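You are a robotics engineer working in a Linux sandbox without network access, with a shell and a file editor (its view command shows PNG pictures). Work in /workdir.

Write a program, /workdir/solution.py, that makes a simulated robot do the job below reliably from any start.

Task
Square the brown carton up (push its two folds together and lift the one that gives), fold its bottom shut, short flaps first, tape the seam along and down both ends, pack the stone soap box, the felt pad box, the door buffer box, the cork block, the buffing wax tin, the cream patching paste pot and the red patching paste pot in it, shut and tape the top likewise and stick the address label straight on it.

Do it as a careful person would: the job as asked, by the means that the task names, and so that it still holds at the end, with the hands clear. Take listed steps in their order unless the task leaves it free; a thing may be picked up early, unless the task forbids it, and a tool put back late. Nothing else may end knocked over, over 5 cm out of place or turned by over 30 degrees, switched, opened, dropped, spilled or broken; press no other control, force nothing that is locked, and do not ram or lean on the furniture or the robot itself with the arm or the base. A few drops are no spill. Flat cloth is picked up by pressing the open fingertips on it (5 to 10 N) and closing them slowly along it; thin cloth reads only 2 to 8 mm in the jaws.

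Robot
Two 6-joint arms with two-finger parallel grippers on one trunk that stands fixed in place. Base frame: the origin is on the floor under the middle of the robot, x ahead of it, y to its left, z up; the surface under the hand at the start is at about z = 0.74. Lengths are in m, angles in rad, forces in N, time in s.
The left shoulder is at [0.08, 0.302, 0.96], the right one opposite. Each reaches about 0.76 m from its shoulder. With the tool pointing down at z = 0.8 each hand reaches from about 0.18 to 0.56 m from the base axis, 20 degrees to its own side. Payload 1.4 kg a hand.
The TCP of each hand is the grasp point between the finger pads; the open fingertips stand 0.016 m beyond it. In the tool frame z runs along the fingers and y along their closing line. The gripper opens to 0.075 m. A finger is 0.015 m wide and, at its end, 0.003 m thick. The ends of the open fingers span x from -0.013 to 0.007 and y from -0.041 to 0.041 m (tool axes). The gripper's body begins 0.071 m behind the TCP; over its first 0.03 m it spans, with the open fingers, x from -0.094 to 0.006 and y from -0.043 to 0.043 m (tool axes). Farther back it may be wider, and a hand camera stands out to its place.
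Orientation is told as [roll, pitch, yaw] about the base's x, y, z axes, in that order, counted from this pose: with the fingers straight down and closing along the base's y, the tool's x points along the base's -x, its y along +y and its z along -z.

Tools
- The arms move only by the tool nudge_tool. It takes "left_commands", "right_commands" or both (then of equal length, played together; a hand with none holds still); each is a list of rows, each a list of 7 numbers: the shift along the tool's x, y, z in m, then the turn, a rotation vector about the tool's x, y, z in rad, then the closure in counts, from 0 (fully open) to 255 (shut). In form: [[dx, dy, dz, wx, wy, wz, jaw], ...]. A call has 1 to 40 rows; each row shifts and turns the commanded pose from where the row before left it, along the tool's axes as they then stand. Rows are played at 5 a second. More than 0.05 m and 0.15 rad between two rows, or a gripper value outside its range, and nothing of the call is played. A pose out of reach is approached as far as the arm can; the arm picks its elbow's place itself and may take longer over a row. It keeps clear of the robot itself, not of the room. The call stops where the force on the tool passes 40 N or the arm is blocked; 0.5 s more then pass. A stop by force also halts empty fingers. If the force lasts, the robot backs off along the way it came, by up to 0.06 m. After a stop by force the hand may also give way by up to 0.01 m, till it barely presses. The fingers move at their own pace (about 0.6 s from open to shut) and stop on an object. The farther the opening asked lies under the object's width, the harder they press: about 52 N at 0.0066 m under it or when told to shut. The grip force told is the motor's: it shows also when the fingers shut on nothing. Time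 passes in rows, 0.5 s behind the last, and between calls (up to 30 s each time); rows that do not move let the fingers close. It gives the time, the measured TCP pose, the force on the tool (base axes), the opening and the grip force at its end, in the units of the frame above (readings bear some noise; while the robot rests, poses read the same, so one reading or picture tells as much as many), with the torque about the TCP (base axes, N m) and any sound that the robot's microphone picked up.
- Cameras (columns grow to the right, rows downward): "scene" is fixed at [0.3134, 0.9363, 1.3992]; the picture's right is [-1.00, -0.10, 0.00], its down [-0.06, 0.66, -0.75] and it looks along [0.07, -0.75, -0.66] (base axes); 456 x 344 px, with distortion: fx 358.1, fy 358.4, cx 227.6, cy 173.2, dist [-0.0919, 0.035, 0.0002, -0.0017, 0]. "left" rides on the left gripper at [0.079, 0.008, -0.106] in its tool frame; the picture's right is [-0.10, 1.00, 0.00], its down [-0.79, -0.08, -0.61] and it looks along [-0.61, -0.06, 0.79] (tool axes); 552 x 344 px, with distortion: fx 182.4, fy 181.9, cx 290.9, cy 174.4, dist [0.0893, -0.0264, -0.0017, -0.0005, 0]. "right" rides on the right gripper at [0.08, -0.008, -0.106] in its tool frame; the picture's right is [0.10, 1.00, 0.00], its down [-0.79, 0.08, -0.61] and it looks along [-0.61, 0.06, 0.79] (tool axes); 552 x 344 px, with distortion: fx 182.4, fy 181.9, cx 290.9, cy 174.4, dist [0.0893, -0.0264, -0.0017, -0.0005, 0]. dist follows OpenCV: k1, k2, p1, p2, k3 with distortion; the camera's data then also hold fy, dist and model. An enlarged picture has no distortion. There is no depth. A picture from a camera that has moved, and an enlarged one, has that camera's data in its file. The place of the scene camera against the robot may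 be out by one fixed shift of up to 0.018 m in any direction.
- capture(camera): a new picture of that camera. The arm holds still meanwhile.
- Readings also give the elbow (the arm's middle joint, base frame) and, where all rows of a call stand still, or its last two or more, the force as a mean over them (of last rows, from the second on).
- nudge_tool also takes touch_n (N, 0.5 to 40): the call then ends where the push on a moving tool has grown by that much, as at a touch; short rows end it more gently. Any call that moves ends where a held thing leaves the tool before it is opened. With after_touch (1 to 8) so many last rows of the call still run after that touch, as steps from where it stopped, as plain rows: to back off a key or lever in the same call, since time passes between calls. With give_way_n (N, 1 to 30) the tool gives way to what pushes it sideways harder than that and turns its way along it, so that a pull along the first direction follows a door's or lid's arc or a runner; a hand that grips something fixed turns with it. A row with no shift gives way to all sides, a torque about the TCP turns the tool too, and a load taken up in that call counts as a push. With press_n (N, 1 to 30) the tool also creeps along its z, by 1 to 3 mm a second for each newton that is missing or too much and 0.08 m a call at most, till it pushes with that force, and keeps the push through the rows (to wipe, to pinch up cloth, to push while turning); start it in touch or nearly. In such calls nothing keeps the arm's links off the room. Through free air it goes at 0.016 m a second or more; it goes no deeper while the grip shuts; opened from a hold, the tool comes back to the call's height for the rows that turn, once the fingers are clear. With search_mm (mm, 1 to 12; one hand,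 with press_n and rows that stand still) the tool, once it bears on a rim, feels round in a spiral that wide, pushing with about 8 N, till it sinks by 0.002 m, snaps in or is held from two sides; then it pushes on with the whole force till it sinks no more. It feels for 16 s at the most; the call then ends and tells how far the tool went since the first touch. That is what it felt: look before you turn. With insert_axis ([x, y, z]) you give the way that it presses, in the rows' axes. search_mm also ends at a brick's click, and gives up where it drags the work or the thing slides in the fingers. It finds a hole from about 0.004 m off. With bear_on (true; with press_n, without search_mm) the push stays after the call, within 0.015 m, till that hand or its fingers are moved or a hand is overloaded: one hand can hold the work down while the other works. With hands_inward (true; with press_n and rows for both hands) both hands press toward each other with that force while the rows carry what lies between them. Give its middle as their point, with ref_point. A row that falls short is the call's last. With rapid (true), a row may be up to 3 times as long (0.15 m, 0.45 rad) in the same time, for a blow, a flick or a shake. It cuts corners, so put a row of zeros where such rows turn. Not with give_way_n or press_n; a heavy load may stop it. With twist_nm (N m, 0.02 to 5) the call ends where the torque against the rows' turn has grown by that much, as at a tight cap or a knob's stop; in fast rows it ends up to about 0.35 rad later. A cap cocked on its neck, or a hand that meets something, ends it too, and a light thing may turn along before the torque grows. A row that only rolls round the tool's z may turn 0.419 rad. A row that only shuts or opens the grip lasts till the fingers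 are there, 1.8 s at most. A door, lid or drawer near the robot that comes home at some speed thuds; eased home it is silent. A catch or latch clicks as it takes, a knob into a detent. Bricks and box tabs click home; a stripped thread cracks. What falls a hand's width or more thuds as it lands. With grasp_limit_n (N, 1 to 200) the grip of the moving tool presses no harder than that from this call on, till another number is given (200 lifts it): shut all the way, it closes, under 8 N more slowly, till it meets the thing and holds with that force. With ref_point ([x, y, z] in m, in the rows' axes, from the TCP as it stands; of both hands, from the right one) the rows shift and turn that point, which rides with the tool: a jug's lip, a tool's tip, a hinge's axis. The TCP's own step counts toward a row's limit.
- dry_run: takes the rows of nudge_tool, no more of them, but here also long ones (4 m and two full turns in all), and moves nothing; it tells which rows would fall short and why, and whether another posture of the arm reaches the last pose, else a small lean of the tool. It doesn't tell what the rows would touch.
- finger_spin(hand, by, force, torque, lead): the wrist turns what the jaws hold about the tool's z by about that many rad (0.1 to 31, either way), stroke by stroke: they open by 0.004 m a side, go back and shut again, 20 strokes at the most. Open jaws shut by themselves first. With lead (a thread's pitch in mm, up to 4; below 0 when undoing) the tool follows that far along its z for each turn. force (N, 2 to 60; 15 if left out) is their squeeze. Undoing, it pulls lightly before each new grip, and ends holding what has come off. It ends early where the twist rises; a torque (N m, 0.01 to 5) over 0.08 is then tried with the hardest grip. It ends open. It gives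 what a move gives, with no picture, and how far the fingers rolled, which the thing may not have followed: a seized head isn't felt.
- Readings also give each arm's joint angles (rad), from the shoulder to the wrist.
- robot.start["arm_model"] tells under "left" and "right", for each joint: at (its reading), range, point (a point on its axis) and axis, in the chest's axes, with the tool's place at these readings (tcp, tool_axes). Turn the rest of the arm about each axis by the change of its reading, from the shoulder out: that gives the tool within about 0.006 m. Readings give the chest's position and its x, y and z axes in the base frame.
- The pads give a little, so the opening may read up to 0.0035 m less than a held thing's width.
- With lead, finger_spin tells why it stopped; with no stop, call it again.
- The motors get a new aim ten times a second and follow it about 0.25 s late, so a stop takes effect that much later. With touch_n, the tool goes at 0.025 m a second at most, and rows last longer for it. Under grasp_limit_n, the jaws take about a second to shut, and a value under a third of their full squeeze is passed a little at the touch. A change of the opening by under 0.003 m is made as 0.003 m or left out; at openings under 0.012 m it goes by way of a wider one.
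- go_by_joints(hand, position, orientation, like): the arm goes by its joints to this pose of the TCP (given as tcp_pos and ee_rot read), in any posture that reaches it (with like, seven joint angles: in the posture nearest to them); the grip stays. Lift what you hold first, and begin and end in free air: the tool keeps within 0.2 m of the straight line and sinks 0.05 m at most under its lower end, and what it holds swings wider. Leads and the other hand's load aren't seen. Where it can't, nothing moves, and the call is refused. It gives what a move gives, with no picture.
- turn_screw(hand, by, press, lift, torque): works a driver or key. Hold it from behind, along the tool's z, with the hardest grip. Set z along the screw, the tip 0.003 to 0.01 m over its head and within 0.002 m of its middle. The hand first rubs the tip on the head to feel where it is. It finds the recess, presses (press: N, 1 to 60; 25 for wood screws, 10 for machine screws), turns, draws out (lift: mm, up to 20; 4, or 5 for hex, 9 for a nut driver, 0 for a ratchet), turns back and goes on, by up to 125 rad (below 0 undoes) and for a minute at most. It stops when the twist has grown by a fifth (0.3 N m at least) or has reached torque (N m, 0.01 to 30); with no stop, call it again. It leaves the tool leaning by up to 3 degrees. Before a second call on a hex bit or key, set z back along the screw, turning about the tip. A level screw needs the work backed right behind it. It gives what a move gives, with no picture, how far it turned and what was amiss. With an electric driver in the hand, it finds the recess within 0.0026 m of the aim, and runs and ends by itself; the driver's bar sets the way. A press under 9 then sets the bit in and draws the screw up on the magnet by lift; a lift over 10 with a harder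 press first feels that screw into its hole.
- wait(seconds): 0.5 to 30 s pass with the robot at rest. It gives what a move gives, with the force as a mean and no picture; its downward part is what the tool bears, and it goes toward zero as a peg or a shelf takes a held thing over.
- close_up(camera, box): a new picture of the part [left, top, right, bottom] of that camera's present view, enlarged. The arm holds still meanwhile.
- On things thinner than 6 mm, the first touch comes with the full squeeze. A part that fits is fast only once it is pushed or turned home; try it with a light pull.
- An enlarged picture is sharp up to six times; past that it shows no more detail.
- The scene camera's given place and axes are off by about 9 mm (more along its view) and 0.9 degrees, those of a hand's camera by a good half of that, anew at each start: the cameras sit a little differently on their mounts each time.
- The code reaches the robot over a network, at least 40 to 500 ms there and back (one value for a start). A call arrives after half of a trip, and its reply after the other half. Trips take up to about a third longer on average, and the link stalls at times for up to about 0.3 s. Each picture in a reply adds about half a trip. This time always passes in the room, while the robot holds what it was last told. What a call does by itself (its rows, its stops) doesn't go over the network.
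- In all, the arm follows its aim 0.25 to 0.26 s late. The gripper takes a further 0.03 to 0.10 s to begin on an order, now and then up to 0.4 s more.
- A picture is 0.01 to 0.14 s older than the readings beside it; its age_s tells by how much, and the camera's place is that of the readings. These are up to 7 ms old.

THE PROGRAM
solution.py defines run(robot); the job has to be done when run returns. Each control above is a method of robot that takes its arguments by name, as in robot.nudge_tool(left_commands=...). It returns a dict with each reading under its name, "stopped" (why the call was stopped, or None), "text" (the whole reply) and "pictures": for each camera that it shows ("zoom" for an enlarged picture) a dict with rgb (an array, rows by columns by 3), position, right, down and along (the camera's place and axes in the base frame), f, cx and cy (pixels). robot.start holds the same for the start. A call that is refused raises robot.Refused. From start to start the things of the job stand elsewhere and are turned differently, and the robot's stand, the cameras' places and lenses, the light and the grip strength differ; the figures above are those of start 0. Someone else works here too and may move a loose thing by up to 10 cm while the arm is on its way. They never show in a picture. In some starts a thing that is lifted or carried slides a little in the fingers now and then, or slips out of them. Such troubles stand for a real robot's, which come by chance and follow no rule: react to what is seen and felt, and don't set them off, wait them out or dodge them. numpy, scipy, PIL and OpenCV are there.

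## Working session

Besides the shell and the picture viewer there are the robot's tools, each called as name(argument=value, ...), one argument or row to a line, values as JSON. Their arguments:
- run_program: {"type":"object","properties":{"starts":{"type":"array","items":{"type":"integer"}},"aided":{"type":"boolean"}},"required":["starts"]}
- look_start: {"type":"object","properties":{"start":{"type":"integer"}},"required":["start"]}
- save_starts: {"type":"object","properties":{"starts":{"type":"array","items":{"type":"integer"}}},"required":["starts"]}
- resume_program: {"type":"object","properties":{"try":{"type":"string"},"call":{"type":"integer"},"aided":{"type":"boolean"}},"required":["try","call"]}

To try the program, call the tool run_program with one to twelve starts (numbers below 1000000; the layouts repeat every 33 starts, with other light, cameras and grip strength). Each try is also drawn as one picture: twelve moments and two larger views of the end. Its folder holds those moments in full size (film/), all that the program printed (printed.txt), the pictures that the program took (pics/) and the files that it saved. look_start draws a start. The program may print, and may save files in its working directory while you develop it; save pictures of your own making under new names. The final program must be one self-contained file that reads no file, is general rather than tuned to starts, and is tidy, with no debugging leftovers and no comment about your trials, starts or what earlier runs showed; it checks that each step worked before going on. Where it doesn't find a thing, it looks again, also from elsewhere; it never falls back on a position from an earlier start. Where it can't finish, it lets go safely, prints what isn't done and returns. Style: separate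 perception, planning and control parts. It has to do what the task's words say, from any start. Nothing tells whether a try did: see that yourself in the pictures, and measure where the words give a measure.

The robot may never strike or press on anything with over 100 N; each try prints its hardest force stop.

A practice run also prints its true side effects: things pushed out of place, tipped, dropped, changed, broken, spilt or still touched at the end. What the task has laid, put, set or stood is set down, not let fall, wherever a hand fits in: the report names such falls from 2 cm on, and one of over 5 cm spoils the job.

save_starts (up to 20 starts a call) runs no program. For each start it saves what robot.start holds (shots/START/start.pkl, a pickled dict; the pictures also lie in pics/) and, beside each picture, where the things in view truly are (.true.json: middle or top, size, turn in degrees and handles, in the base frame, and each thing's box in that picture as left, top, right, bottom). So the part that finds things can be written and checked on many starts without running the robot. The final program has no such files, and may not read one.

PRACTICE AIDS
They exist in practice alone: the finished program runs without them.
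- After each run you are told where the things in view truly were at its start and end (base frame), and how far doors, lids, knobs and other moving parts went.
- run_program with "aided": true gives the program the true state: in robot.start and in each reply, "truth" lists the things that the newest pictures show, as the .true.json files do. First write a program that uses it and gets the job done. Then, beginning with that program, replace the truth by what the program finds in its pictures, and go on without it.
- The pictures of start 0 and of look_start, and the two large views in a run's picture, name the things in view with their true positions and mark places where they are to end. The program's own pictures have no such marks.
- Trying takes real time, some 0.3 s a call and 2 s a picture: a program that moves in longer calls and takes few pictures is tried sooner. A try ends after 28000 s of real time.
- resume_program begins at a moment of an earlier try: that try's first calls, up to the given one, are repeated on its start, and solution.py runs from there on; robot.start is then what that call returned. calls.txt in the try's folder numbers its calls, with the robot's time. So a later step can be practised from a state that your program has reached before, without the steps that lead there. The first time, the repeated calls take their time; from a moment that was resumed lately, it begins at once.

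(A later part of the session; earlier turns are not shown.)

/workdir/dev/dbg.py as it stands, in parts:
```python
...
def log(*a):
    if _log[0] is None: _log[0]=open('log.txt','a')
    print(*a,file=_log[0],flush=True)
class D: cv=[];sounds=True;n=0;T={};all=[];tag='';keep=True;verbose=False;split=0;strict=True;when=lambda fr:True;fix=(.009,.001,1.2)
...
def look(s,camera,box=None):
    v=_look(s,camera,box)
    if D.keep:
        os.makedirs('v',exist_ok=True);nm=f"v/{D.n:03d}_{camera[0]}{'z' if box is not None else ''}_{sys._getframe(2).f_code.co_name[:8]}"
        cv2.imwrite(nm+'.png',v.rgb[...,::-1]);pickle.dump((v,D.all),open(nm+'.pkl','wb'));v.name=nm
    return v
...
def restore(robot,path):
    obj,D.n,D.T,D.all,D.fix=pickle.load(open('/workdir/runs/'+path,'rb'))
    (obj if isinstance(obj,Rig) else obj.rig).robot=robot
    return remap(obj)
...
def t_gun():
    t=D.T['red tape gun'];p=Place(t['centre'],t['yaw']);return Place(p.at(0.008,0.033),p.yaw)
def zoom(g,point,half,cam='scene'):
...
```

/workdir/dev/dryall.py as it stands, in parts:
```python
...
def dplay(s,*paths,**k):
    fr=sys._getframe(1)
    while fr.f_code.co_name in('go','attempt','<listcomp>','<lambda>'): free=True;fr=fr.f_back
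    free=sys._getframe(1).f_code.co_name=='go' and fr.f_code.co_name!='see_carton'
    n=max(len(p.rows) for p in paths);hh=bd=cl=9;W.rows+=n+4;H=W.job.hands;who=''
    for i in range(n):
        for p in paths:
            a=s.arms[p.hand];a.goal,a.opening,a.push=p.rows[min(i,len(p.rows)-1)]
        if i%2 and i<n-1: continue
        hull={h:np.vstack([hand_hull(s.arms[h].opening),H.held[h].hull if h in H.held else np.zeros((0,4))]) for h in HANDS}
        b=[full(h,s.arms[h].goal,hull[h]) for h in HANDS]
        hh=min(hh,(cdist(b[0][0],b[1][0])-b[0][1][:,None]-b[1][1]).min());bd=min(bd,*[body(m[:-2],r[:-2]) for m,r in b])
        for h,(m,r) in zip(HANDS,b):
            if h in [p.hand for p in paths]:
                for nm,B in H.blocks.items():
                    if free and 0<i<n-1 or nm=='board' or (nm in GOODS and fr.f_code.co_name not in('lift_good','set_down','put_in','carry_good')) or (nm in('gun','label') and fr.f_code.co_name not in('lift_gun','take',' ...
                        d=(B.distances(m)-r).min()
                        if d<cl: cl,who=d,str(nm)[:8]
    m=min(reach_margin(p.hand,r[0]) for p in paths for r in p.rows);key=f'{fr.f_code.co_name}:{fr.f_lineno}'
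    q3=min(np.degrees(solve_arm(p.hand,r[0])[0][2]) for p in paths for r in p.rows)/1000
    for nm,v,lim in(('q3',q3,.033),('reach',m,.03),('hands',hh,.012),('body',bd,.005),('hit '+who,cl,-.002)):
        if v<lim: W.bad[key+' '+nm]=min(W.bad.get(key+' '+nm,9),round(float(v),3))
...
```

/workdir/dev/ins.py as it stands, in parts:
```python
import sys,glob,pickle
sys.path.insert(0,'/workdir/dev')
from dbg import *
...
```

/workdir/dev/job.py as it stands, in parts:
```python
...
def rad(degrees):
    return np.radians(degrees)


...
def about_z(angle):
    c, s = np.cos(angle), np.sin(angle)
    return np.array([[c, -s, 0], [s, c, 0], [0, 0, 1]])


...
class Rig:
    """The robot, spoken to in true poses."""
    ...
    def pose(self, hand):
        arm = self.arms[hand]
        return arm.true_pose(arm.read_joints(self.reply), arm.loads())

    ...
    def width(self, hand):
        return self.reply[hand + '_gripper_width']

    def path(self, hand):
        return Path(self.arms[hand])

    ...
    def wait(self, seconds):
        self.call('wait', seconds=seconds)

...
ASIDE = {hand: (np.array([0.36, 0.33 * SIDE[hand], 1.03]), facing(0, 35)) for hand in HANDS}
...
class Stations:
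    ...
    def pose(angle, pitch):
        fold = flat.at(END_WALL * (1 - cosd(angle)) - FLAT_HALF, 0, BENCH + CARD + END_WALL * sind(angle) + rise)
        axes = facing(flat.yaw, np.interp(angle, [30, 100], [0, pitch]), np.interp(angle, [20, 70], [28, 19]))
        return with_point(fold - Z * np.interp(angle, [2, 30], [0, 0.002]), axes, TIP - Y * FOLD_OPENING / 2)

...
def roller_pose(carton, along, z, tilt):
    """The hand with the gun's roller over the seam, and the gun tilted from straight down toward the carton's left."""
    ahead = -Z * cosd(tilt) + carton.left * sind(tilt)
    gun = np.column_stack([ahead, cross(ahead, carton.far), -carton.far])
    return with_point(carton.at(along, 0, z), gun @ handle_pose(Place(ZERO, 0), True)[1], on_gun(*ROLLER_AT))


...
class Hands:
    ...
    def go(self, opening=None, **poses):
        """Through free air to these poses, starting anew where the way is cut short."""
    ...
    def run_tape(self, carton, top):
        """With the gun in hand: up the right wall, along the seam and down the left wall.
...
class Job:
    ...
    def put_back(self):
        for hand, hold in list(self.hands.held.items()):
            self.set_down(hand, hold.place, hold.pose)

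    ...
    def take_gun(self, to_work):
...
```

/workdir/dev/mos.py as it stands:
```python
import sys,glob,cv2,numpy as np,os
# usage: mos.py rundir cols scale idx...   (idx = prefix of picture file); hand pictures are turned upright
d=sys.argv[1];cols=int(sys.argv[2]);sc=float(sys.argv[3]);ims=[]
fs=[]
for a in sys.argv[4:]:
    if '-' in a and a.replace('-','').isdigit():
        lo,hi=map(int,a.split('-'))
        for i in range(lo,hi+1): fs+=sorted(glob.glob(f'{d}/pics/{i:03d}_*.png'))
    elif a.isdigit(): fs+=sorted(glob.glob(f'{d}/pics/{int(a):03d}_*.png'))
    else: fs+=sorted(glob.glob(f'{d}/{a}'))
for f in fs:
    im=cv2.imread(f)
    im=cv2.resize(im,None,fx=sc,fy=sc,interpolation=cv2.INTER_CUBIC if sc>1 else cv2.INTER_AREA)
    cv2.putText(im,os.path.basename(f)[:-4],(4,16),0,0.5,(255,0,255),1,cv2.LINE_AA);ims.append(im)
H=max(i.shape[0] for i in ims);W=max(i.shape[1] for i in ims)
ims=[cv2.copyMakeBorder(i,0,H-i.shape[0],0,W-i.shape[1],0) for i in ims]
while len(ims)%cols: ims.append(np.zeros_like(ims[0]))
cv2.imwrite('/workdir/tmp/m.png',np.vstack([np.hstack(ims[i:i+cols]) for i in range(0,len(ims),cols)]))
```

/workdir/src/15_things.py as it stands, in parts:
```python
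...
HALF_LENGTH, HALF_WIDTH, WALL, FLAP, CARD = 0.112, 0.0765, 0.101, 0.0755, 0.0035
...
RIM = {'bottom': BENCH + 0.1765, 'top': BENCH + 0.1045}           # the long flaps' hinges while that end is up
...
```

View /workdir/tmp/m.png

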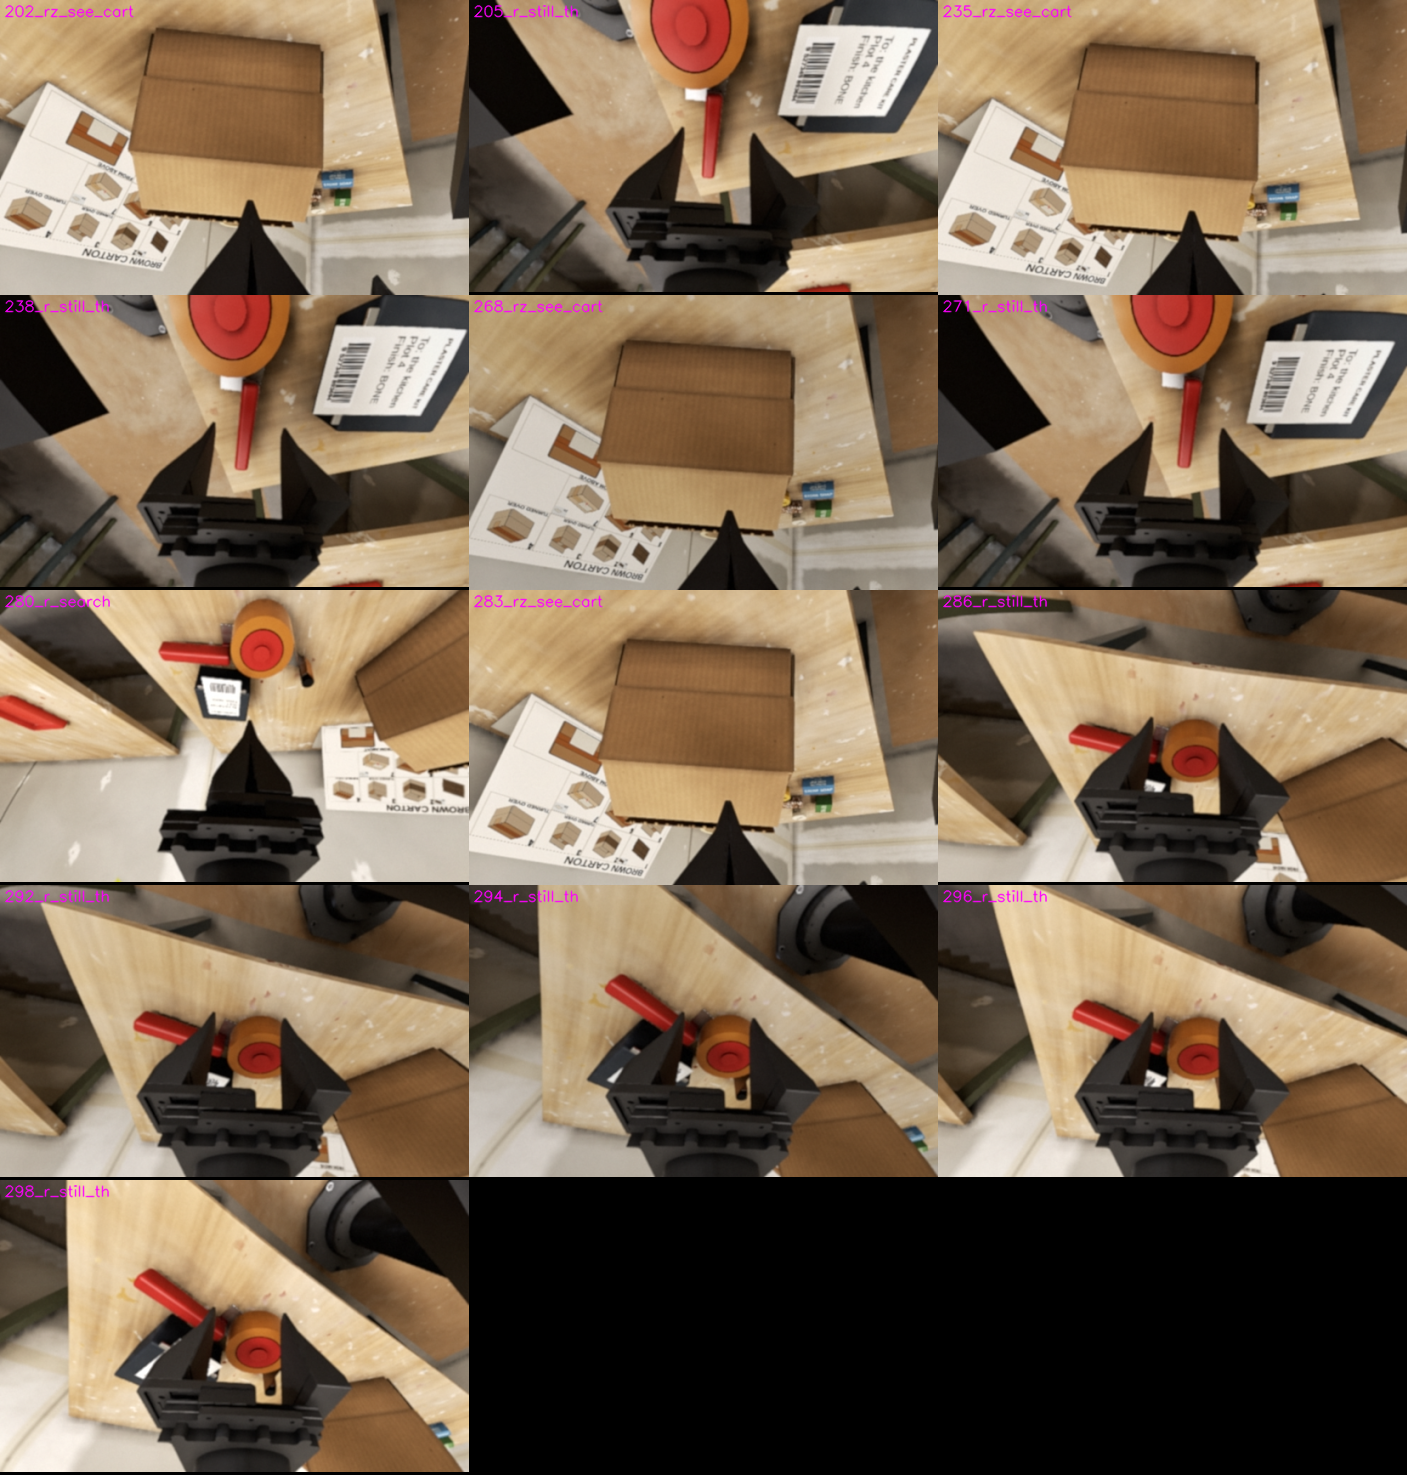

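```bash
cd /workdir; python3 dev/mos.py runs/115_start89 3 0.85 'v/0[789][0-9]_l*.png' 'v/11[0-9]_l*.png'; sed -n 1,380p src/40_eyes.py
```

```text
# How colours stand against the bench's: logs of (brightness, red over green, green over blue), and their spreads.
COLOURS = {
    'bench': ((0, 0, 0), (0.2, 0.04, 0.055)),
    'card': ((-0.22, 0.11, 0.145), (0.25, 0.035, 0.04)),
    'orange': ((-0.3, 0.33, 0.56), (0.35, 0.08, 0.13)),
    'red': ((-1.08, 1.07, -0.08), (0.35, 0.2, 0.12)),
    'paper': ((0.28, -0.15, -0.25), (0.2, 0.04, 0.05)),
    'blue': ((-0.2, -0.57, -0.47), (0.35, 0.18, 0.12)),
    'green': ((-0.2, -0.46, 0.33), (0.35, 0.14, 0.17)),
    'white': ((0.24, -0.12, -0.21), (0.2, 0.035, 0.045)),
    'cork': ((-0.3, 0.04, -0.04), (0.35, 0.07, 0.08)),
    'yellow': ((0.08, 0.03, 0.58), (0.25, 0.06, 0.14)),
    'cream': ((0.26, -0.11, -0.16), (0.2, 0.035, 0.045)),
    'clay': ((-0.66, 0.61, 0.04), (0.3, 0.14, 0.1)),
}
DIRECTIONS = 8
PLAIN_EDGE = 0.12        # what an edge's strength is taken for where it can't be seen


def tones(view, blur):
    return np.log(cv2.GaussianBlur(view.rgb.astype(np.float32), (0, 0), blur) + 10)


class Sight:
    """A hand picture made ready for matching: its edges by direction, its colours, and what the robot hides of it."""

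    def __init__(self, view, bench_tone):
        self.view, self.bench_tone = view, bench_tone
        dark = cv2.dilate((~lit(view)).astype(np.uint8), np.ones((7, 7), np.uint8))
        hull = hand_hull(view.opening)[1:]
        own = self.shadow_of(view.tool[0] + hull[:, :3] @ view.tool[1].T, hull[:, 3] + 0.004)
        self.clear = 1 - (own & dark | self.shadow_of(*view.other_arm))
        self.clear[[0, -1]], self.clear[:, [0, -1]] = 0, 0
        tone = tones(view, 0.7)
        across, down = (cv2.Sobel(tone, cv2.CV_32F, *order, scale=1 / 8) for order in ((1, 0), (0, 1)))
        xx, xy, yy = (across * across).mean(2), (across * down).mean(2), (down * down).mean(2)
        steep = [np.sqrt(np.maximum(xx * sind(way) ** 2 - 2 * xy * sind(way) * cosd(way) + yy * cosd(way) ** 2, 0))
                 for way in np.arange(DIRECTIONS) * 180 / DIRECTIONS]
        strengths = [np.maximum(steep[i] - steep[i - DIRECTIONS // 2], 0) for i in range(DIRECTIONS)]
        self.edges = np.vstack([255 * np.where(self.clear, strength / (strength + 0.03), PLAIN_EDGE)
                                for strength in strengths]).astype(np.uint8)
        self.likenesses = {}

    def raised(self, rise):
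        """The same picture, as if taken from that much higher."""
        sight = copy.copy(self)
        sight.view = copy.copy(self.view)
        sight.view.position = self.view.position + Z * rise
        return sight

    def shadow_of(self, middles, radii):
        """The pixels that these balls cover."""
        rows, columns = self.view.rgb.shape[:2]
        grid = np.stack(np.meshgrid(np.arange(2, columns, 4), np.arange(2, rows, 4)), -1)
        rays = self.view.local_rays(grid) @ self.view.axes.T
        offsets = middles - self.view.position
        along = rays @ offsets.T / np.linalg.norm(rays, axis=1)[:, None]
        covered = ((along > 0) & ((offsets ** 2).sum(1) - along ** 2 < radii ** 2)).any(1)
        return cv2.resize(covered.reshape(grid.shape[:2]).astype(np.uint8), (columns, rows), interpolation=cv2.INTER_NEAREST)

    def colours(self, blur=1.0):
        red, green, blue = cv2.split(tones(self.view, blur) - self.bench_tone)
        return np.dstack([green, red - green, green - blue])

    def likeness(self, colour):
        """For each pixel, from 0 to 255, how like this colour it is. A channel near its top may truly be brighter."""
        if colour not in self.likenesses:
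            middle, spread = np.float32(COLOURS[colour])
            off = (self.colours(2.5 if colour == 'cork' else 1.0) - middle) / spread
            unclipped = np.clip((255 - np.float32(self.view.rgb[..., [1, 0, 1]])) / 20, 0.35, 1)
            likeness = self.clear / (1 + ((np.where(off < 0, off * unclipped, off) ** 2).sum(2) / 4) ** 2)
            if colour == 'cork':
                speckle = cv2.GaussianBlur(np.abs(tones(self.view, 0.6) - tones(self.view, 1.5))[..., 1], (0, 0), 1.6)
                likeness = np.sqrt(likeness) * np.clip((speckle - 0.03) / 0.06, 0, 1)
            self.likenesses[colour] = (255 * likeness).astype(np.uint8)
        return self.likenesses[colour]

    def sharpness(self, points):
        """Pixels per millimetre on a level face at these points; zero where they are hidden or seen too flatly."""
        rays = points - self.view.position
        steepness = -rays[..., 2] / np.linalg.norm(rays, axis=-1)
        scale = self.view.lens[0, 0] / 1000 / np.maximum(rays @ self.view.axes[:, 2], 0.05)
        return self.view.sample(points, self.clear) * np.where(steepness > 0.4, scale * steepness, 0)


class Shape:
    """A thing's faces and edges in its own axes (far, left, z), as points to look for in pictures."""

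    def __init__(self, spacing):
        self.spacing = spacing
        self.triangles, self.edges, self.patches, self.around = [], [], {}, []

    def edge(self, a, b):
        count = max(1, round(norm(b - a) / self.spacing))
        self.edges += [(a + (b - a) * (i + 0.5) / count, unit(b - a)) for i in range(count)]

    def face(self, corners, colour=None, edges=None):
        """A flat convex face. Its edges are numbered by their first corners; all show unless some are given."""
        corners = np.asarray(corners, float)
        middle, following = corners.mean(0), np.roll(corners, -1, 0)
        self.triangles += [(corners[0], a, b) for a, b in zip(corners[1:-1], corners[2:])]
        for i in range(len(corners)) if edges is None else edges:
            self.edge(corners[i], following[i])
        if colour:
            rim = np.vstack([corners, (corners + following) / 2])[::1 + len(corners) // 8]
            self.patches.setdefault(colour, []).extend([*(middle + 0.8 * (rim - middle)), *(middle + 0.45 * (rim - middle))[::2]])
        return self

    def prism(self, outline, low, high, colour, margin=0.007):
        """An upright solid on an outline of (far, left) corners, with nothing of its colour for a margin round it."""
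        foot, top = (np.column_stack([outline, np.full(len(outline), z)]) for z in (low, high))
        boxy = len(outline) == 4
        self.face(top, colour)
        for i in range(len(outline)):
            self.face([foot[i - 1], foot[i], top[i], top[i - 1]], colour if colour == 'cork' else None, (0, 1) if boxy else (0,))
            outward = unit(top[i - 1] + top[i] - 2 * top.mean(0)) * margin
            self.around += [(colour, level[i - 1] + (level[i] - level[i - 1]) * part + outward)
                            for level in (foot, top) for part in ((0.15, 0.5, 0.85) if boxy else (0.5,))]
        return self

    def sheet(self, corners, colour, edges, margin=0.01):
        """A face of one colour, which ends at those of its edges that show."""
        corners = np.asarray(corners, float)
        self.face(corners, colour, edges)
        for i in edges:
            a, b = corners[i], corners[(i + 1) % len(corners)]
            outward = unit(cross(b - a, cross(b - a, corners.mean(0) - a))) * margin
            self.around += [(colour, a + (b - a) * part + outward) for part in (0.15, 0.5, 0.85)]
        return self

    def first_hits(self, eye, points):
        """How far toward each point, as a part of the way, the line of sight first meets the thing."""
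        a, b, c = np.array(self.triangles).transpose(1, 0, 2) - eye
        rays, normals = points - eye, np.cross(b - a, c - a)
        sides = np.sign([rays @ np.cross(p, q).T for p, q in ((a, b), (b, c), (c, a))])
        parts = (a * normals).sum(1) / (rays @ normals.T + 1e-15)
        return np.where((np.abs(sides.sum(0)) == 3) & (parts > 0), parts, np.inf).min(1)

    def seen_from(self, eye):
        """What shows from there: points of edges with their directions, and (colour, points on it, points beside it)."""
        def showing(points):
            return (1 - self.first_hits(eye, points)) * np.linalg.norm(points - eye, axis=1) < 0.002

        edges = np.array(self.edges)
        patches = []
        for colour, points in self.patches.items():
            points, beside = np.array(points), np.array([point for like, point in self.around if like == colour]).reshape(-1, 3)
            patches.append((colour, points[showing(points)], beside[np.isinf(self.first_hits(eye, beside))]))
        return edges[showing(edges[:, 0])], patches


def rectangle(far, left, half_far, half_left):
    return np.array([far, left]) + np.array([[1, 1], [-1, 1], [-1, -1], [1, -1]]) * [half_far, half_left]


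def circle(radius):
    return np.array([heading(turn)[:2] for turn in range(0, 360, 18)]) * radius * 1.008


class Match:
    """How well a shape fits some pictures, at places near a first guess."""

    def __init__(self, shape, sights, place):
        self.place = place
        self.radius = max(np.hypot(point[0], point[1]) for point, _ in shape.edges)
        self.weights = np.array([0.15, 1.2] if 'cork' in shape.patches else [1, 0.5])     # speckles are all edges
        self.parts = []
        for sight in sights:
            eye = about_z(-rad(place.yaw)) @ (sight.view.position - at_height(place.centre, 0))
            self.parts.append((sight, *shape.seen_from(eye)))

    def scores(self, shifts, yaw, blur):
        """For each shift: the strength of its edges, the fit of its colours, and the part of its edges in view."""
        turn, total = about_z(rad(yaw)).T, np.zeros((3, len(shifts)))
        for sight, edges, patches in self.parts:
            view, (rows, columns) = sight.view, sight.clear.shape
            middles = (at_height(self.place.centre, 0) + shifts - view.position) @ view.axes

            def sampled(image, points, layers=0):
                pixels = np.clip(view.pixels(middles[:, None] + points @ turn @ view.axes), 0, [columns - 1, rows - 1])
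                pixels[..., 1] += layers * rows
                return cv2.remap(image, pixels.astype(np.float32), None, cv2.INTER_LINEAR).mean(1) if len(points) else 0

            ends = [view.pixels(middles.mean(0) + (edges[:, 0] + edges[:, 1] * step) @ turn @ view.axes) for step in (0, 0.002)]
            ways = np.round(np.arctan2(*(ends[1] - ends[0]).T[::-1]) / np.pi * DIRECTIONS) % DIRECTIONS
            share = len(edges) / max(6, sum(len(part[1]) for part in self.parts))
            total[0] += share * sampled(blur(sight), edges[:, 0], ways) / 255
            for colour, on, beside in patches:
                total[1] += share * (sampled(sight.likeness(colour), on) - sampled(sight.likeness(colour), beside)) / 255 / len(patches)
            total[2] += share * sampled(sight.clear, edges[:, 0])
        return total

    def best(self, reach, swing, step):
        """The best place within reach and swing (degrees), tried in steps of that length."""
        grid = np.arange(-np.ceil(reach / step), np.ceil(reach / step) + 1) * step
        shifts = np.array([(x, y, 0) for x in grid for y in grid if np.hypot(x, y) <= reach + step])
        count = int(np.ceil(rad(swing) * self.radius / step))
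        yaws = self.place.yaw + np.linspace(-swing, swing, 2 * count + 1)
        blurred = {}

        def blur(sight):
            if sight not in blurred:
                pixels = step * sight.view.lens[0, 0] / norm(sight.view.position - self.place.centre)
                blurred[sight] = cv2.GaussianBlur(sight.edges, (0, 0), max(0.8, 0.45 * pixels))
            return blurred[sight]

        scores = np.array([self.scores(shifts, yaw, blur) for yaw in yaws])
        i, k = np.unravel_index(np.argmax(self.weights @ scores[:, :2]), (len(yaws), len(shifts)))
        return Found(Place(self.place.centre + shifts[k], yaws[i]), *scores[i, :, k], self.weights)


class Found:
    """Where a shape fits best, and how well, counting only what is in view."""

    def __init__(self, place, edges, colours, in_view, weights):
        self.place, self.in_view = place, in_view
        self.edges = (edges - PLAIN_EDGE * (1 - in_view)) / max(in_view, 0.3)
        self.colours = colours / max(in_view, 0.3)
        self.score = weights @ [self.edges, self.colours]
        self.rise = 0.0

    def beats(self, score):
        return self.score > score and self.in_view > 0.45


def fit(shape, sights, place, reach, swing):
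    """Coarse to fine, the best place of a shape within reach and swing (degrees) of a guess."""
    step = min(reach / 4, max(0.006, reach / 14))
    while True:
        match = Match(shape, sights, place)
        found = match.best(reach, swing, step)
        if step < 0.0008:
            return found
        place, reach, swing, step = found.place, 1.5 * step, min(swing, np.degrees(2 * step / match.radius)), step / 2.5


def fit_near(shape, sights, place, reach, swing):
    """The same from close by, where a thing's size also tells how much higher the hand is than it reads."""
    best = fit(shape, sights, place, reach, swing)
    for rise in (-0.008, -0.004, 0.004, 0.008, 0.012, 0.016):
        found = fit(shape, [sight.raised(rise) for sight in sights], best.place, reach, swing)
        found.rise = rise
        best = max(best, found, key=lambda one: one.score - 6 * abs(one.rise))
    return best


def clearest(sights, point, count):
    """The pictures that show the surroundings of a point best."""
    points = point + np.array([[heading(turn) * 0.035 for turn in range(0, 360, 45)]])
    sharpness = [sight.sharpness(points).mean() * (sight.sharpness(points) > 0).mean() ** 2 for sight in sights]
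    return [sights[i] for i in np.argsort(sharpness)[::-1][:count] if sharpness[i] > 0.25 * max(sharpness)]


def colour_chart(sights, colour, chart, z):
    """How like a colour each cell of the chart is at that height, and whether it was seen at all."""
    points = chart.points(z)
    total, weights = np.zeros((2, *chart.shape))
    for sight in sights:
        weight = sight.sharpness(points)
        total += weight * sight.view.sample(points, sight.likeness(colour)) / 255
        weights += weight
    return total / np.maximum(weights, 1e-3), weights > 0


def bench_tone(views):
    """The bench's usual colour in these pictures of one camera, taken from its sides, where the carton isn't."""
    points = Chart((0.3, 0.7), (-0.55, 0.55), 0.006).points(BENCH)
    seen = [view.sample(points, tones(view, 1))[(view.sample(points, lit(view).astype(np.uint8)) > 0) & (np.abs(points[..., 1]) > 0.25) &
                                                (np.linalg.norm(points - view.position, axis=2) < 2 * (view.position[2] - BENCH))]
            for view in views]
    return np.median(np.vstack(seen), 0).astype(np.float32)


class Figure:
    """What is looked for: a shape, and the level patch of one colour that gives it away.

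    swing is how far it may be turned, and turns lists (turn from the patch, swing about that) to try its shape at."""

    def __init__(self, shape, colour, patch, z, swing, turns):
        self.shape, self.colour, self.patch, self.z, self.swing, self.turns = shape, colour, patch, z, swing, turns

    def guesses(self, sights, chart, allowed):
        """The allowed places on a chart where such a patch stands out, the clearest first."""
        likeness = colour_chart(sights, self.colour, chart, self.z)[0].astype(np.float32)
        radius = np.linalg.norm(self.patch, axis=1).max()
        half = int(1.45 * radius / chart.cell) + 2
        yaws = np.arange(-self.swing, self.swing + 1, 7.5) if len(self.patch) == 4 else [0]
        contrasts = []
        for turn in yaws:
            corners = -(self.patch @ about_z(rad(turn))[:2, :2].T)[:, ::-1] / chart.cell
            inside, all_round = (cv2.fillConvexPoly(np.zeros((2 * half + 1,) * 2, np.float32),
                                                    np.int32(16 * (half + corners * grown)), 1, shift=4) for grown in (0.92, 1.45))
            ring = all_round - inside
            contrasts.append(cv2.filter2D(likeness, -1, inside / inside.sum() - ring / ring.sum(), borderType=cv2.BORDER_CONSTANT))
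        most = np.max(contrasts, 0) * allowed(chart.points(BENCH))
        rows, columns = np.nonzero((most == cv2.dilate(most, np.ones((half, half)))) & (most > max(0.04, 0.2 * most.max())))
        return [Place(chart.place(columns[i], rows[i], BENCH), yaws[np.argmax(contrasts, 0)[rows[i], columns[i]]])
                for i in np.argsort(-most[rows, columns])]

    def candidates(self, sights, chart, allowed, count):
        found = []
        for guess in self.guesses(sights, chart, allowed)[:count]:
            best = clearest(sights, at_height(guess.centre, self.z), 6)
            fits = [fit(self.shape, best, Place(guess.centre, guess.yaw + turn), 4 * chart.cell, min(self.swing, swing))
                    for turn, swing in self.turns]
            found.append(max(fits, key=lambda one: one.score))
        return found


def block_figure(outline, low, high, colour, swing, spacing, margin=0.007):
    turns = [(turn, 22) for turn in range(0, 180, 45 if swing == 90 else 180)]
    return Figure(Shape(spacing).prism(outline, low, high, colour, margin), colour, outline, high, swing, turns)


def label_figure(z):
    return block_figure(rectangle(0, 0, LABEL_LENGTH / 2, LABEL_WIDTH / 2), z - 0.0002, z, 'paper', 75, 0.012)


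def gun_figure():
    shape = Shape(0.014).prism(circle(ROLL), BENCH + 0.005, ROLL_TOP, 'orange')
    shape.patches['orange'] = [at_height(point, ROLL_TOP) for point in circle((ROLL + HUB) / 2)]
    shape.face([at_height(point, ROLL_TOP + 0.002) for point in circle(HUB)], 'red')
    shape.prism(rectangle(-0.126, HANDLE_LEFT, 0.064, 0.0115), HANDLE_HEIGHT - 0.008, HANDLE_HEIGHT + 0.017, 'red', 0.009)
    return Figure(shape, 'red', circle(HUB), ROLL_TOP, 180, [(turn, 45) for turn in range(0, 360, 90)])


FIGURES = {good: block_figure(circle(good.width / 2) if good.round else rectangle(0, 0, good.length / 2, good.width / 2),
                              BENCH, BENCH + good.height, good.colour, 0 if good.round else 90, 0.008) for good in GOODS}
FIGURES['flat'] = block_figure(rectangle(0, 0, WALL / 2 + FLAP, FLAT_HALF), BENCH + 0.003, BENCH + 0.007, 'card', 60, 0.02, 0.012)
FIGURES['gun'], FIGURES['label'] = gun_figure(), label_figure(FEEDER_TOP)


def find_things(things, sights, allowed, enough):
    """The allowed places of those things that these pictures show well enough, the best fits first and one to a place."""
    candidates = []
    for thing in things:
        if thing == 'flat':
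            chart = Chart((0.1, 0.85), (-0.45, 0.55), 0.006)
        else:
            chart = Chart((0.18, 0.86), (-0.25, 0.72) if thing in GOODS else (-0.75, 0.25), 0.004)
        candidates += [(thing, found) for found in FIGURES[thing].candidates(sights, chart, allowed, 8 if thing in GOODS else 3)]
    places = {}
    for thing, found in sorted(candidates, key=lambda candidate: -candidate[1].score):
        if (thing not in places and found.beats(enough) and allowed(found.place.centre) and
                all(norm(found.place.centre - other.centre) > 0.03 for other in places.values())):
            places[thing] = found.place
    return places


def bench_shape():
    """The bench's near edge and ends, from the middle of that edge."""
    shape = Shape(0.03)
    for side in (-1, 1):
        for corners in ([(0, side * 0.2), (0, side * BENCH_HALF), (0.04, side * BENCH_HALF), (0.04, side * 0.2)],
                        [(0, side * BENCH_HALF), (0.45, side * BENCH_HALF), (0.45, side * 0.61), (0, side * 0.61)]):
            shape.sheet([at_height(corner, BENCH) for corner in corners], 'bench', (0,), 0.02)
    return shape


def board_shape():
    """The leaflet that leans at the back of the bench, from the middle of its lower edge."""
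    half = BOARD_LENGTH / 2
    corners = [(0, -half, BENCH), (0, half, BENCH), (BOARD_LEAN, half, BOARD_TOP), (BOARD_LEAN, -half, BOARD_TOP)]
    return Shape(0.025).sheet(corners, 'paper', range(4), 0.015)


def carton_shape(carton, flap=None):
    """The whole carton, or only one flap's free edge and the card just inside it, as far as the rest lets that be seen."""
    shape = Shape(0.012 if flap else 0.02)
    for name, corners, edges in carton.panels():
        if not flap:
            shape.sheet(corners, 'card', edges)
            continue
        shape.face(corners, None, (2,) if name == flap else ())
        if name == flap:
            a, b, c, d = np.array(corners)
            shape.patches['card'] = [a + (b - a) * part + (d - a) * out for part in np.linspace(0.1, 0.9, 7) for out in (0.75, 0.88)]
    return shape
```

View /workdir/tmp/m.png

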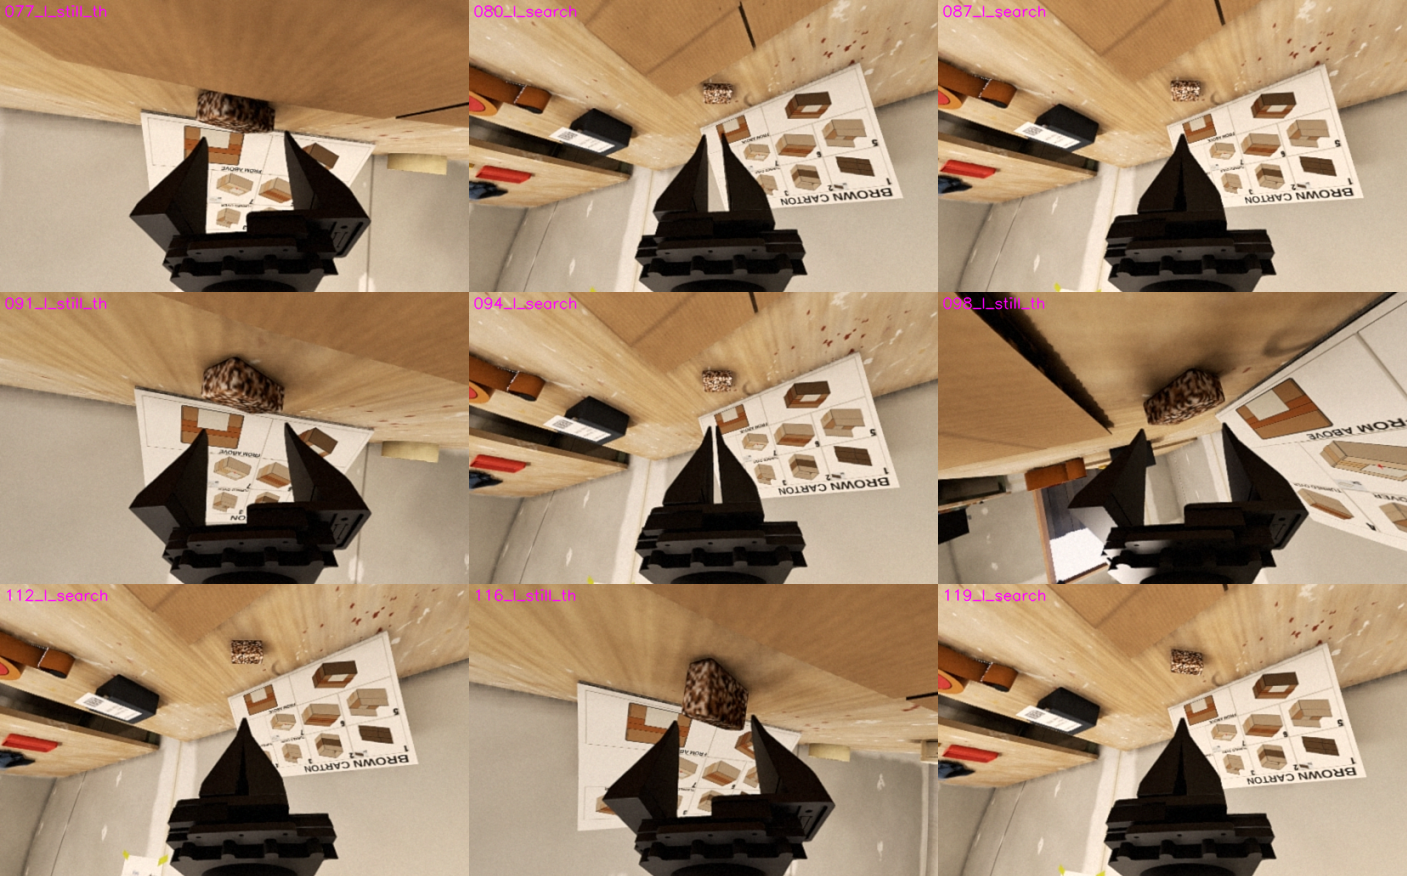

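```bash
cd /workdir; for f in runs/0[89]*/log.txt runs/1*/log.txt; do grep -B1 " lift .*True.* p\(3[2-9]\|[45][0-9]\)" $f | grep -v "^--" | paste - - | awk -v f=${f:5:11} '{print f, $0}' | sed 's/#[0-9]* still//; s/#[0-9]* lift [a-z ]*//' ; done | cut -c1-140 | tail -42; sed -n 1,22p src/15_things.py; cat > solution.py <<'E'
import sys; sys.path.insert(0,'/workdir/dev')
from dbg import *
def held(s,tag):
    s.look('right')
    T={t['name']:t for t in D.all}
    if 'red tape gun' not in T:
        D.keep=False;s.look('scene');D.keep=True;T={t['name']:t for t in D.all}
    if 'red tape gun' in T:
        g=T['red tape gun'];p,R=s.pose('right');f=lambda v:(R.T@(about_z(rad(D.fix[2]))@np.array(v)+[D.fix[0],D.fix[1],0]-p)*1e3).round().astype(int)
        log(f'#{D.n}',tag,f(g['centre']),f(g['handles'][0]),'w%.1f'%(s.width('right')*1e3),s.reply['right_grasp_force'],s.reply.get('heard'))
    else: log(f'#{D.n}',tag,'?')
def run(robot):
    p=Rig.play
    def each(s,*paths,**k):
        fr=sys._getframe(1);r=p(s,*paths,**k)
        if s.arms['right'].carried and fr.f_code.co_name!='settle': held(s,f'{fr.f_code.co_name}:{fr.f_lineno}')
        return r
    Rig.play=each
    j=restore(robot,'115_start85/ck_04.pkl');h=j.hands;c=j.carton
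    h.go(left=ASIDE['left'])
    for k in range(3):
        try:
            j.take_gun(True)
            if k==0: h.run_tape(c.place,RIM[c.end]+CARD/2)
            else:
                h.go(right=roller_pose(c.place,-0.2,RIM[c.end]+.035,5));j.rig.wait(10);held(j.rig,'wait')
            j.put_back()
        except Stopped as e: log('stopped',e);break
    j.rig.look('scene')
E
```

```text
084_start36  cork bloc 0.88/v1.00 (603,39,-53.7) d5,3	True w44 turn0 p32 r0 a0 s0
084_start43  cork bloc 0.76/v1.00 (690,272,-67.8) d8,5	True w45 turn0 p36 r16 a0 s0
085_start51  cork bloc 0.85/v1.00 (687,125,18.8) d5,2	True w44 turn0 p44 r0 a0 s0
087_start59  red patch 0.75/v1.00 (679,229,0.0) d5,0	True w44 turn-6 p32 r0 a0 s0
089_start59  red patch 0.92/v1.00 (671,228,0.0) d1,0	True w45 turn-6 p32 r0 a0 s0
091_start62  cork bloc 0.94/v1.00 (628,499,-82.5) d3,0	True w45 turn180 p36 r-8 a-15 s-10
092_start69  cork bloc 0.90/v1.00 (606,39,-55.0) d8,4 z0	True w44 turn0 p32 r0 a0 s0
097_start68  felt pad  1.14/v1.00 (662,369,53.6) d4,0 z4	True w44 turn0 p40 r0 a0 s0
099_start73  felt pad  1.08/v1.00 (676,240,-39.5) d6,0 z0	True w43 turn0 p36 r0 a0 s0
102_start75  cork bloc 0.69/v1.00 (684,257,-53.8) d14,1 z-4	True w44 turn0 p48 r0 a0 s0
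102_start75  red patch 1.01/v1.00 (705,356,0.0) d5,0 z4	True w45 turn4 p40 r0 a0 s0
111_start80  red patch 1.12/v1.00 (687,239,0.0) d6,0 z4	True w45 turn-5 p36 r0 a0 s0
111_start81  door buff 0.85/v1.00 (666,283,77.7) d4,0 z0	True w53 turn270 p32 r0 a0 s0
111_start81  cork bloc 0.93/v1.00 (642,146,11.7) d5,-5 z0	True w44 turn0 p32 r0 a0 s0
111_start83  red patch 1.11/v1.00 (634,75,0.0) d7,0 z4	True w45 turn-21 p32 r0 a0 s0
115_start85  cork bloc 0.73/v1.00 (667,72,127.4) d6,3 z0	True w44 turn180 p48 r0 a0 s0
115_start86  door buff 1.02/v1.00 (656,307,44.5) d3,-1 z0	True w39 turn0 p32 r0 a0 s0
115_start89  door buff 0.95/v1.00 (673,222,14.2) d3,1 z4	True w39 turn0 p32 r0 a0 s0
# The carton: half the distances between its walls' middles, and its other sizes.
HALF_LENGTH, HALF_WIDTH, WALL, FLAP, CARD = 0.112, 0.0765, 0.101, 0.0755, 0.0035
END_WALL = 0.15
SHORT_FLAPS, LONG_FLAPS = ('left', 'right'), ('far', 'near')
RIM = {'bottom': BENCH + 0.1765, 'top': BENCH + 0.1045}           # the long flaps' hinges while that end is up
SHORT_DROP = 0.004                                                # the short flaps' hinges lie that much lower
FLAT_HALF, FLAT_TOP = 0.185, BENCH + 0.011                        # the flat carton
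FLAT_WALL = 0.075                                                 # how far left of its middle is that of its lower long wall

# The tape gun lying on its side, as (left, far) from its roll's middle; far is from the handle to the roll.
HANDLE_LEFT, HANDLE_HEIGHT, GUN_HEIGHT = -0.027, BENCH + 0.025, BENCH + 0.029
CARRY_GRIP, WORK_GRIP = -0.10, -0.085
ROLLER_AT, ROLLER = (-0.060, 0.107), 0.0115
ROLL, HUB, ROLL_TOP = 0.054, 0.036, BENCH + 0.053
GUN_WEIGHT, GOOD_WEIGHT = 4.0, 0.8
TAIL = 0.055                                                      # how far the tape runs down each end

# The label on its feeder, whose middle lies beyond the label's.
LABEL_LENGTH, LABEL_WIDTH, FEEDER_TOP, FEEDER_BEYOND = 0.114, 0.076, BENCH + 0.075, 0.0265

# The bench, and the leaflet that leans back on it.
BENCH_HALF, BOARD_LENGTH, BOARD_LEAN, BOARD_TOP = 0.654, 0.42, 0.135, BENCH + 0.265
```

resume_program(
  try="115_start85",
  call=202,
  aided=true,
)

```text
start 85: the program ran to its end; ended at 583 s after 75 calls; force stops 0; side effects: none; picture: runs/116_start85/film.png
truly, at the start (base frame, m): brown carton middle [0.466, 0.09, 0.742], turned -66.0 degrees; stone soap box middle [0.393, 0.341, 0.754], turned 166.0 degrees; brown carton inside top [0.425, 0.072, 0.818], turned -66.0 degrees; felt pad box middle [0.413, 0.466, 0.756], turned 72.0 degrees; door buffer box middle [0.593, 0.448, 0.752], turned -174.0 degrees; cork block middle [0.666, 0.075, 0.753], turned -144.0 degrees; buffing wax tin middle [0.497, 0.344, 0.755], turned -20.0 degrees; patching paste pot middle [0.392, 0.252, 0.76], turned 9.0 degrees; patching paste pot middle [0.624, 0.362, 0.76], turned 164.0 degrees; address label middle [0.454, -0.463, 0.815], turned -106.0 degrees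; brown carton front bottom flap middle [0.385, 0.054, 0.742], turned to 0.0 degrees (shut 90.0, open 0.0); brown carton left bottom flap middle [0.374, 0.088, 0.748], turned to 0.0 degrees (shut 90.0, open 0.0); brown carton back bottom flap middle [0.446, -0.083, 0.751], turned to 0.0 degrees (shut 90.0, open 0.0); brown carton left wall middle [0.451, 0.123, 0.748], turned to 2.0 degrees (shut 90.0, open 0.0); brown carton back wall middle [0.527, -0.046, 0.751], turned to 178.0 degrees (shut 90.0, open 0.0); red tape gun middle [0.454, -0.269, 0.769], turned 7.0 degrees
truly, at the end (base frame, m): brown carton middle [0.408, -0.103, 0.866], turned -35.0 degrees; stone soap box middle [0.393, 0.341, 0.754], turned 166.0 degrees; felt pad box middle [0.413, 0.466, 0.756], turned 72.0 degrees; door buffer box middle [0.593, 0.448, 0.752], turned -174.0 degrees; cork block middle [0.496, 0.421, 0.753], turned -110.0 degrees; buffing wax tin middle [0.497, 0.344, 0.755], turned -20.0 degrees; patching paste pot middle [0.497, 0.499, 0.76], turned 41.0 degrees; patching paste pot middle [0.624, 0.362, 0.76], turned 164.0 degrees; address label middle [0.454, -0.463, 0.815], turned -106.0 degrees; brown carton back bottom flap middle [0.474, 0.0, 0.94], turned to 53.4 degrees (shut 90.0, open 0.0); brown carton left bottom flap middle [0.39, 0.004, 0.911], turned to 93.3 degrees (shut 90.0, open 0.0); red tape gun middle [0.375, -0.401, 0.769], turned 76.0 degrees; brown carton back wall middle [0.492, 0.025, 0.866], turned to 88.1 degrees (shut 90.0, open 0.0); label feeder middle [0.479, -0.471, 0.777], turned -106.0 degrees; brown carton left wall middle [0.358, 0.025, 0.866], turned to 91.9 degrees (shut 90.0, open 0.0); brown carton front bottom flap middle [0.425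, -0.078, 0.94], turned to 53.3 degrees (shut 90.0, open 0.0)
truly, parts that move: brown carton front bottom flap turns from 90 (shut) to 0 (open) degrees: 0 at the start, 0 to 90.4 on the way, 53.3 at the end; brown carton left bottom flap turns from 90 (shut) to 0 (open) degrees: 0 at the start, 0 to 153.5 on the way, 93.3 at the end; brown carton back bottom flap turns from 90 (shut) to 0 (open) degrees: 0 at the start, 0 to 90.4 on the way, 53.4 at the end; brown carton left wall turns from 90 (shut) to 0 (open) degrees: 2 at the start, 2 to 135 on the way, 91.9 at the end; brown carton back wall turns from 90 (shut) to 0 (open) degrees: 178 at the start, 45 to 178 on the way, 88.1 at the end; brown carton left top flap turns from 90 (shut) to 0 (open) degrees: 0 at the start, 0 to 0 on the way, -0 at the end; brown carton front top flap turns from 90 (shut) to 0 (open) degrees: 0 at the start, 0 to 2.6 on the way, 0.6 at the end; brown carton back top flap turns from 90 (shut) to 0 (open) degrees: 0 at the start, -0.3 to 1.7 on the way, 1.7 at the end
```

```bash
cd /workdir; cat runs/116_start85/log.txt
```

```text
#205 still gun 0.97/v0.78 (319,-388,70.6) d5,1 z0
#211 lift_gun:2089 [ 51 -16   7] [-41   1 -10] w21.8 55.2 None
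#211 lift gun True w22
#213 go:1847 [ 47 -18  13] [-44   0 -11] w21.8 55.5 None
#215 run_tape:2112 [ 48 -18  12] [-42   0 -11] w21.8 54.9 None
#219 run_tape:2115 [ 48 -16  13] [-43   1 -11] w21.8 55.4 None
#221 roll:2106 [ 48 -22  11] [-42  -3 -12] w21.8 55.4 None
#223 roll:2106 [ 47 -19  12] [-42  -1 -12] w21.8 55.4 rip
#225 roll:2106 [ 48 -18  11] [-42   0 -12] w21.8 55.1 None
#227 roll:2106 [ 49 -18  12] [-41   0 -12] w21.8 55.1 None
#229 run_tape:2122 [ 49 -18  12] [-41   0 -12] w21.8 55.0 None
    #230 heard snap
#231 roll:2106 [ 51 -19  13] [-39   1 -10] w21.8 54.6 snap
#233 roll:2106 [ 52 -18  13] [-39   2 -10] w21.8 55.3 None
#235 roll:2106 [ 50 -17  15] [-40   2  -9] w21.8 55.3 None
#237 roll:2106 [ 47 -15  14] [-43   4 -11] w21.8 55.3 None
#239 roll:2106 [ 47 -15  13] [-42   4 -12] w21.8 54.6 None
#241 roll:2106 [ 50 -17  15] [-39   2 -10] w21.8 54.9 None
#243 run_tape:2132 [ 47 -15  12] [-43   3 -12] w21.8 54.8 None
#245 run_tape:2134 [ 46 -16  13] [-44   1 -12] w21.8 54.8 None
#247 go:1847 [ 53 -15  11] [-37   2 -12] w21.8 55.0 None
#251 set_down:1861 [ 54 -16  11] [-35   2 -12] w21.8 55.5 None
#254 still gun 1.02/v0.80 (325,-381,70.2) d9,-0 z0
#258 lift_gun:2089 [ 53 -16  11] [-37   1 -13] w21.8 54.9 None
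#258 lift gun True w22
#260 go:1847 [ 53 -19  14] [-37  -1 -13] w21.8 55.4 None
#262 wait [ 53 -18  13] [-36   0 -13] w21.8 54.4 None
#264 go:1847 [ 61 -15  14] [-30   2 -12] w21.8 55.1 None
#266 set_down:1861 [ 62 -16  12] [-29   2 -12] w21.8 55.2 None
#269 still gun 1.01/v0.77 (337,-366,69.5) d20,-1 z0
#275 lift_gun:2089 [ 50 -17   6] [-42   1 -11] w21.8 54.8 None
#275 lift gun True w22
  STOP #276 run:26 what the right hand held has left it
#276 t=583     R[412,-403,895] e[0,0,0] F[0,0,-2] w0 bbf=53 lbf=93 |[410,-102,866] y-35 t90
stopped what the right hand held has left it
```

```bash
cd /workdir; python3 dev/mos.py runs/116_start85 3 0.85 'v/211_r*.png' 'v/213_r*.png' 'v/22[137]_r*.png' 'v/231_r*.png' 'v/251_r*.png' 'v/258_r*.png' 'v/260_r*.png' 'v/266_r*.png' 'v/275_r*.png'
```

```text
(no output)
```

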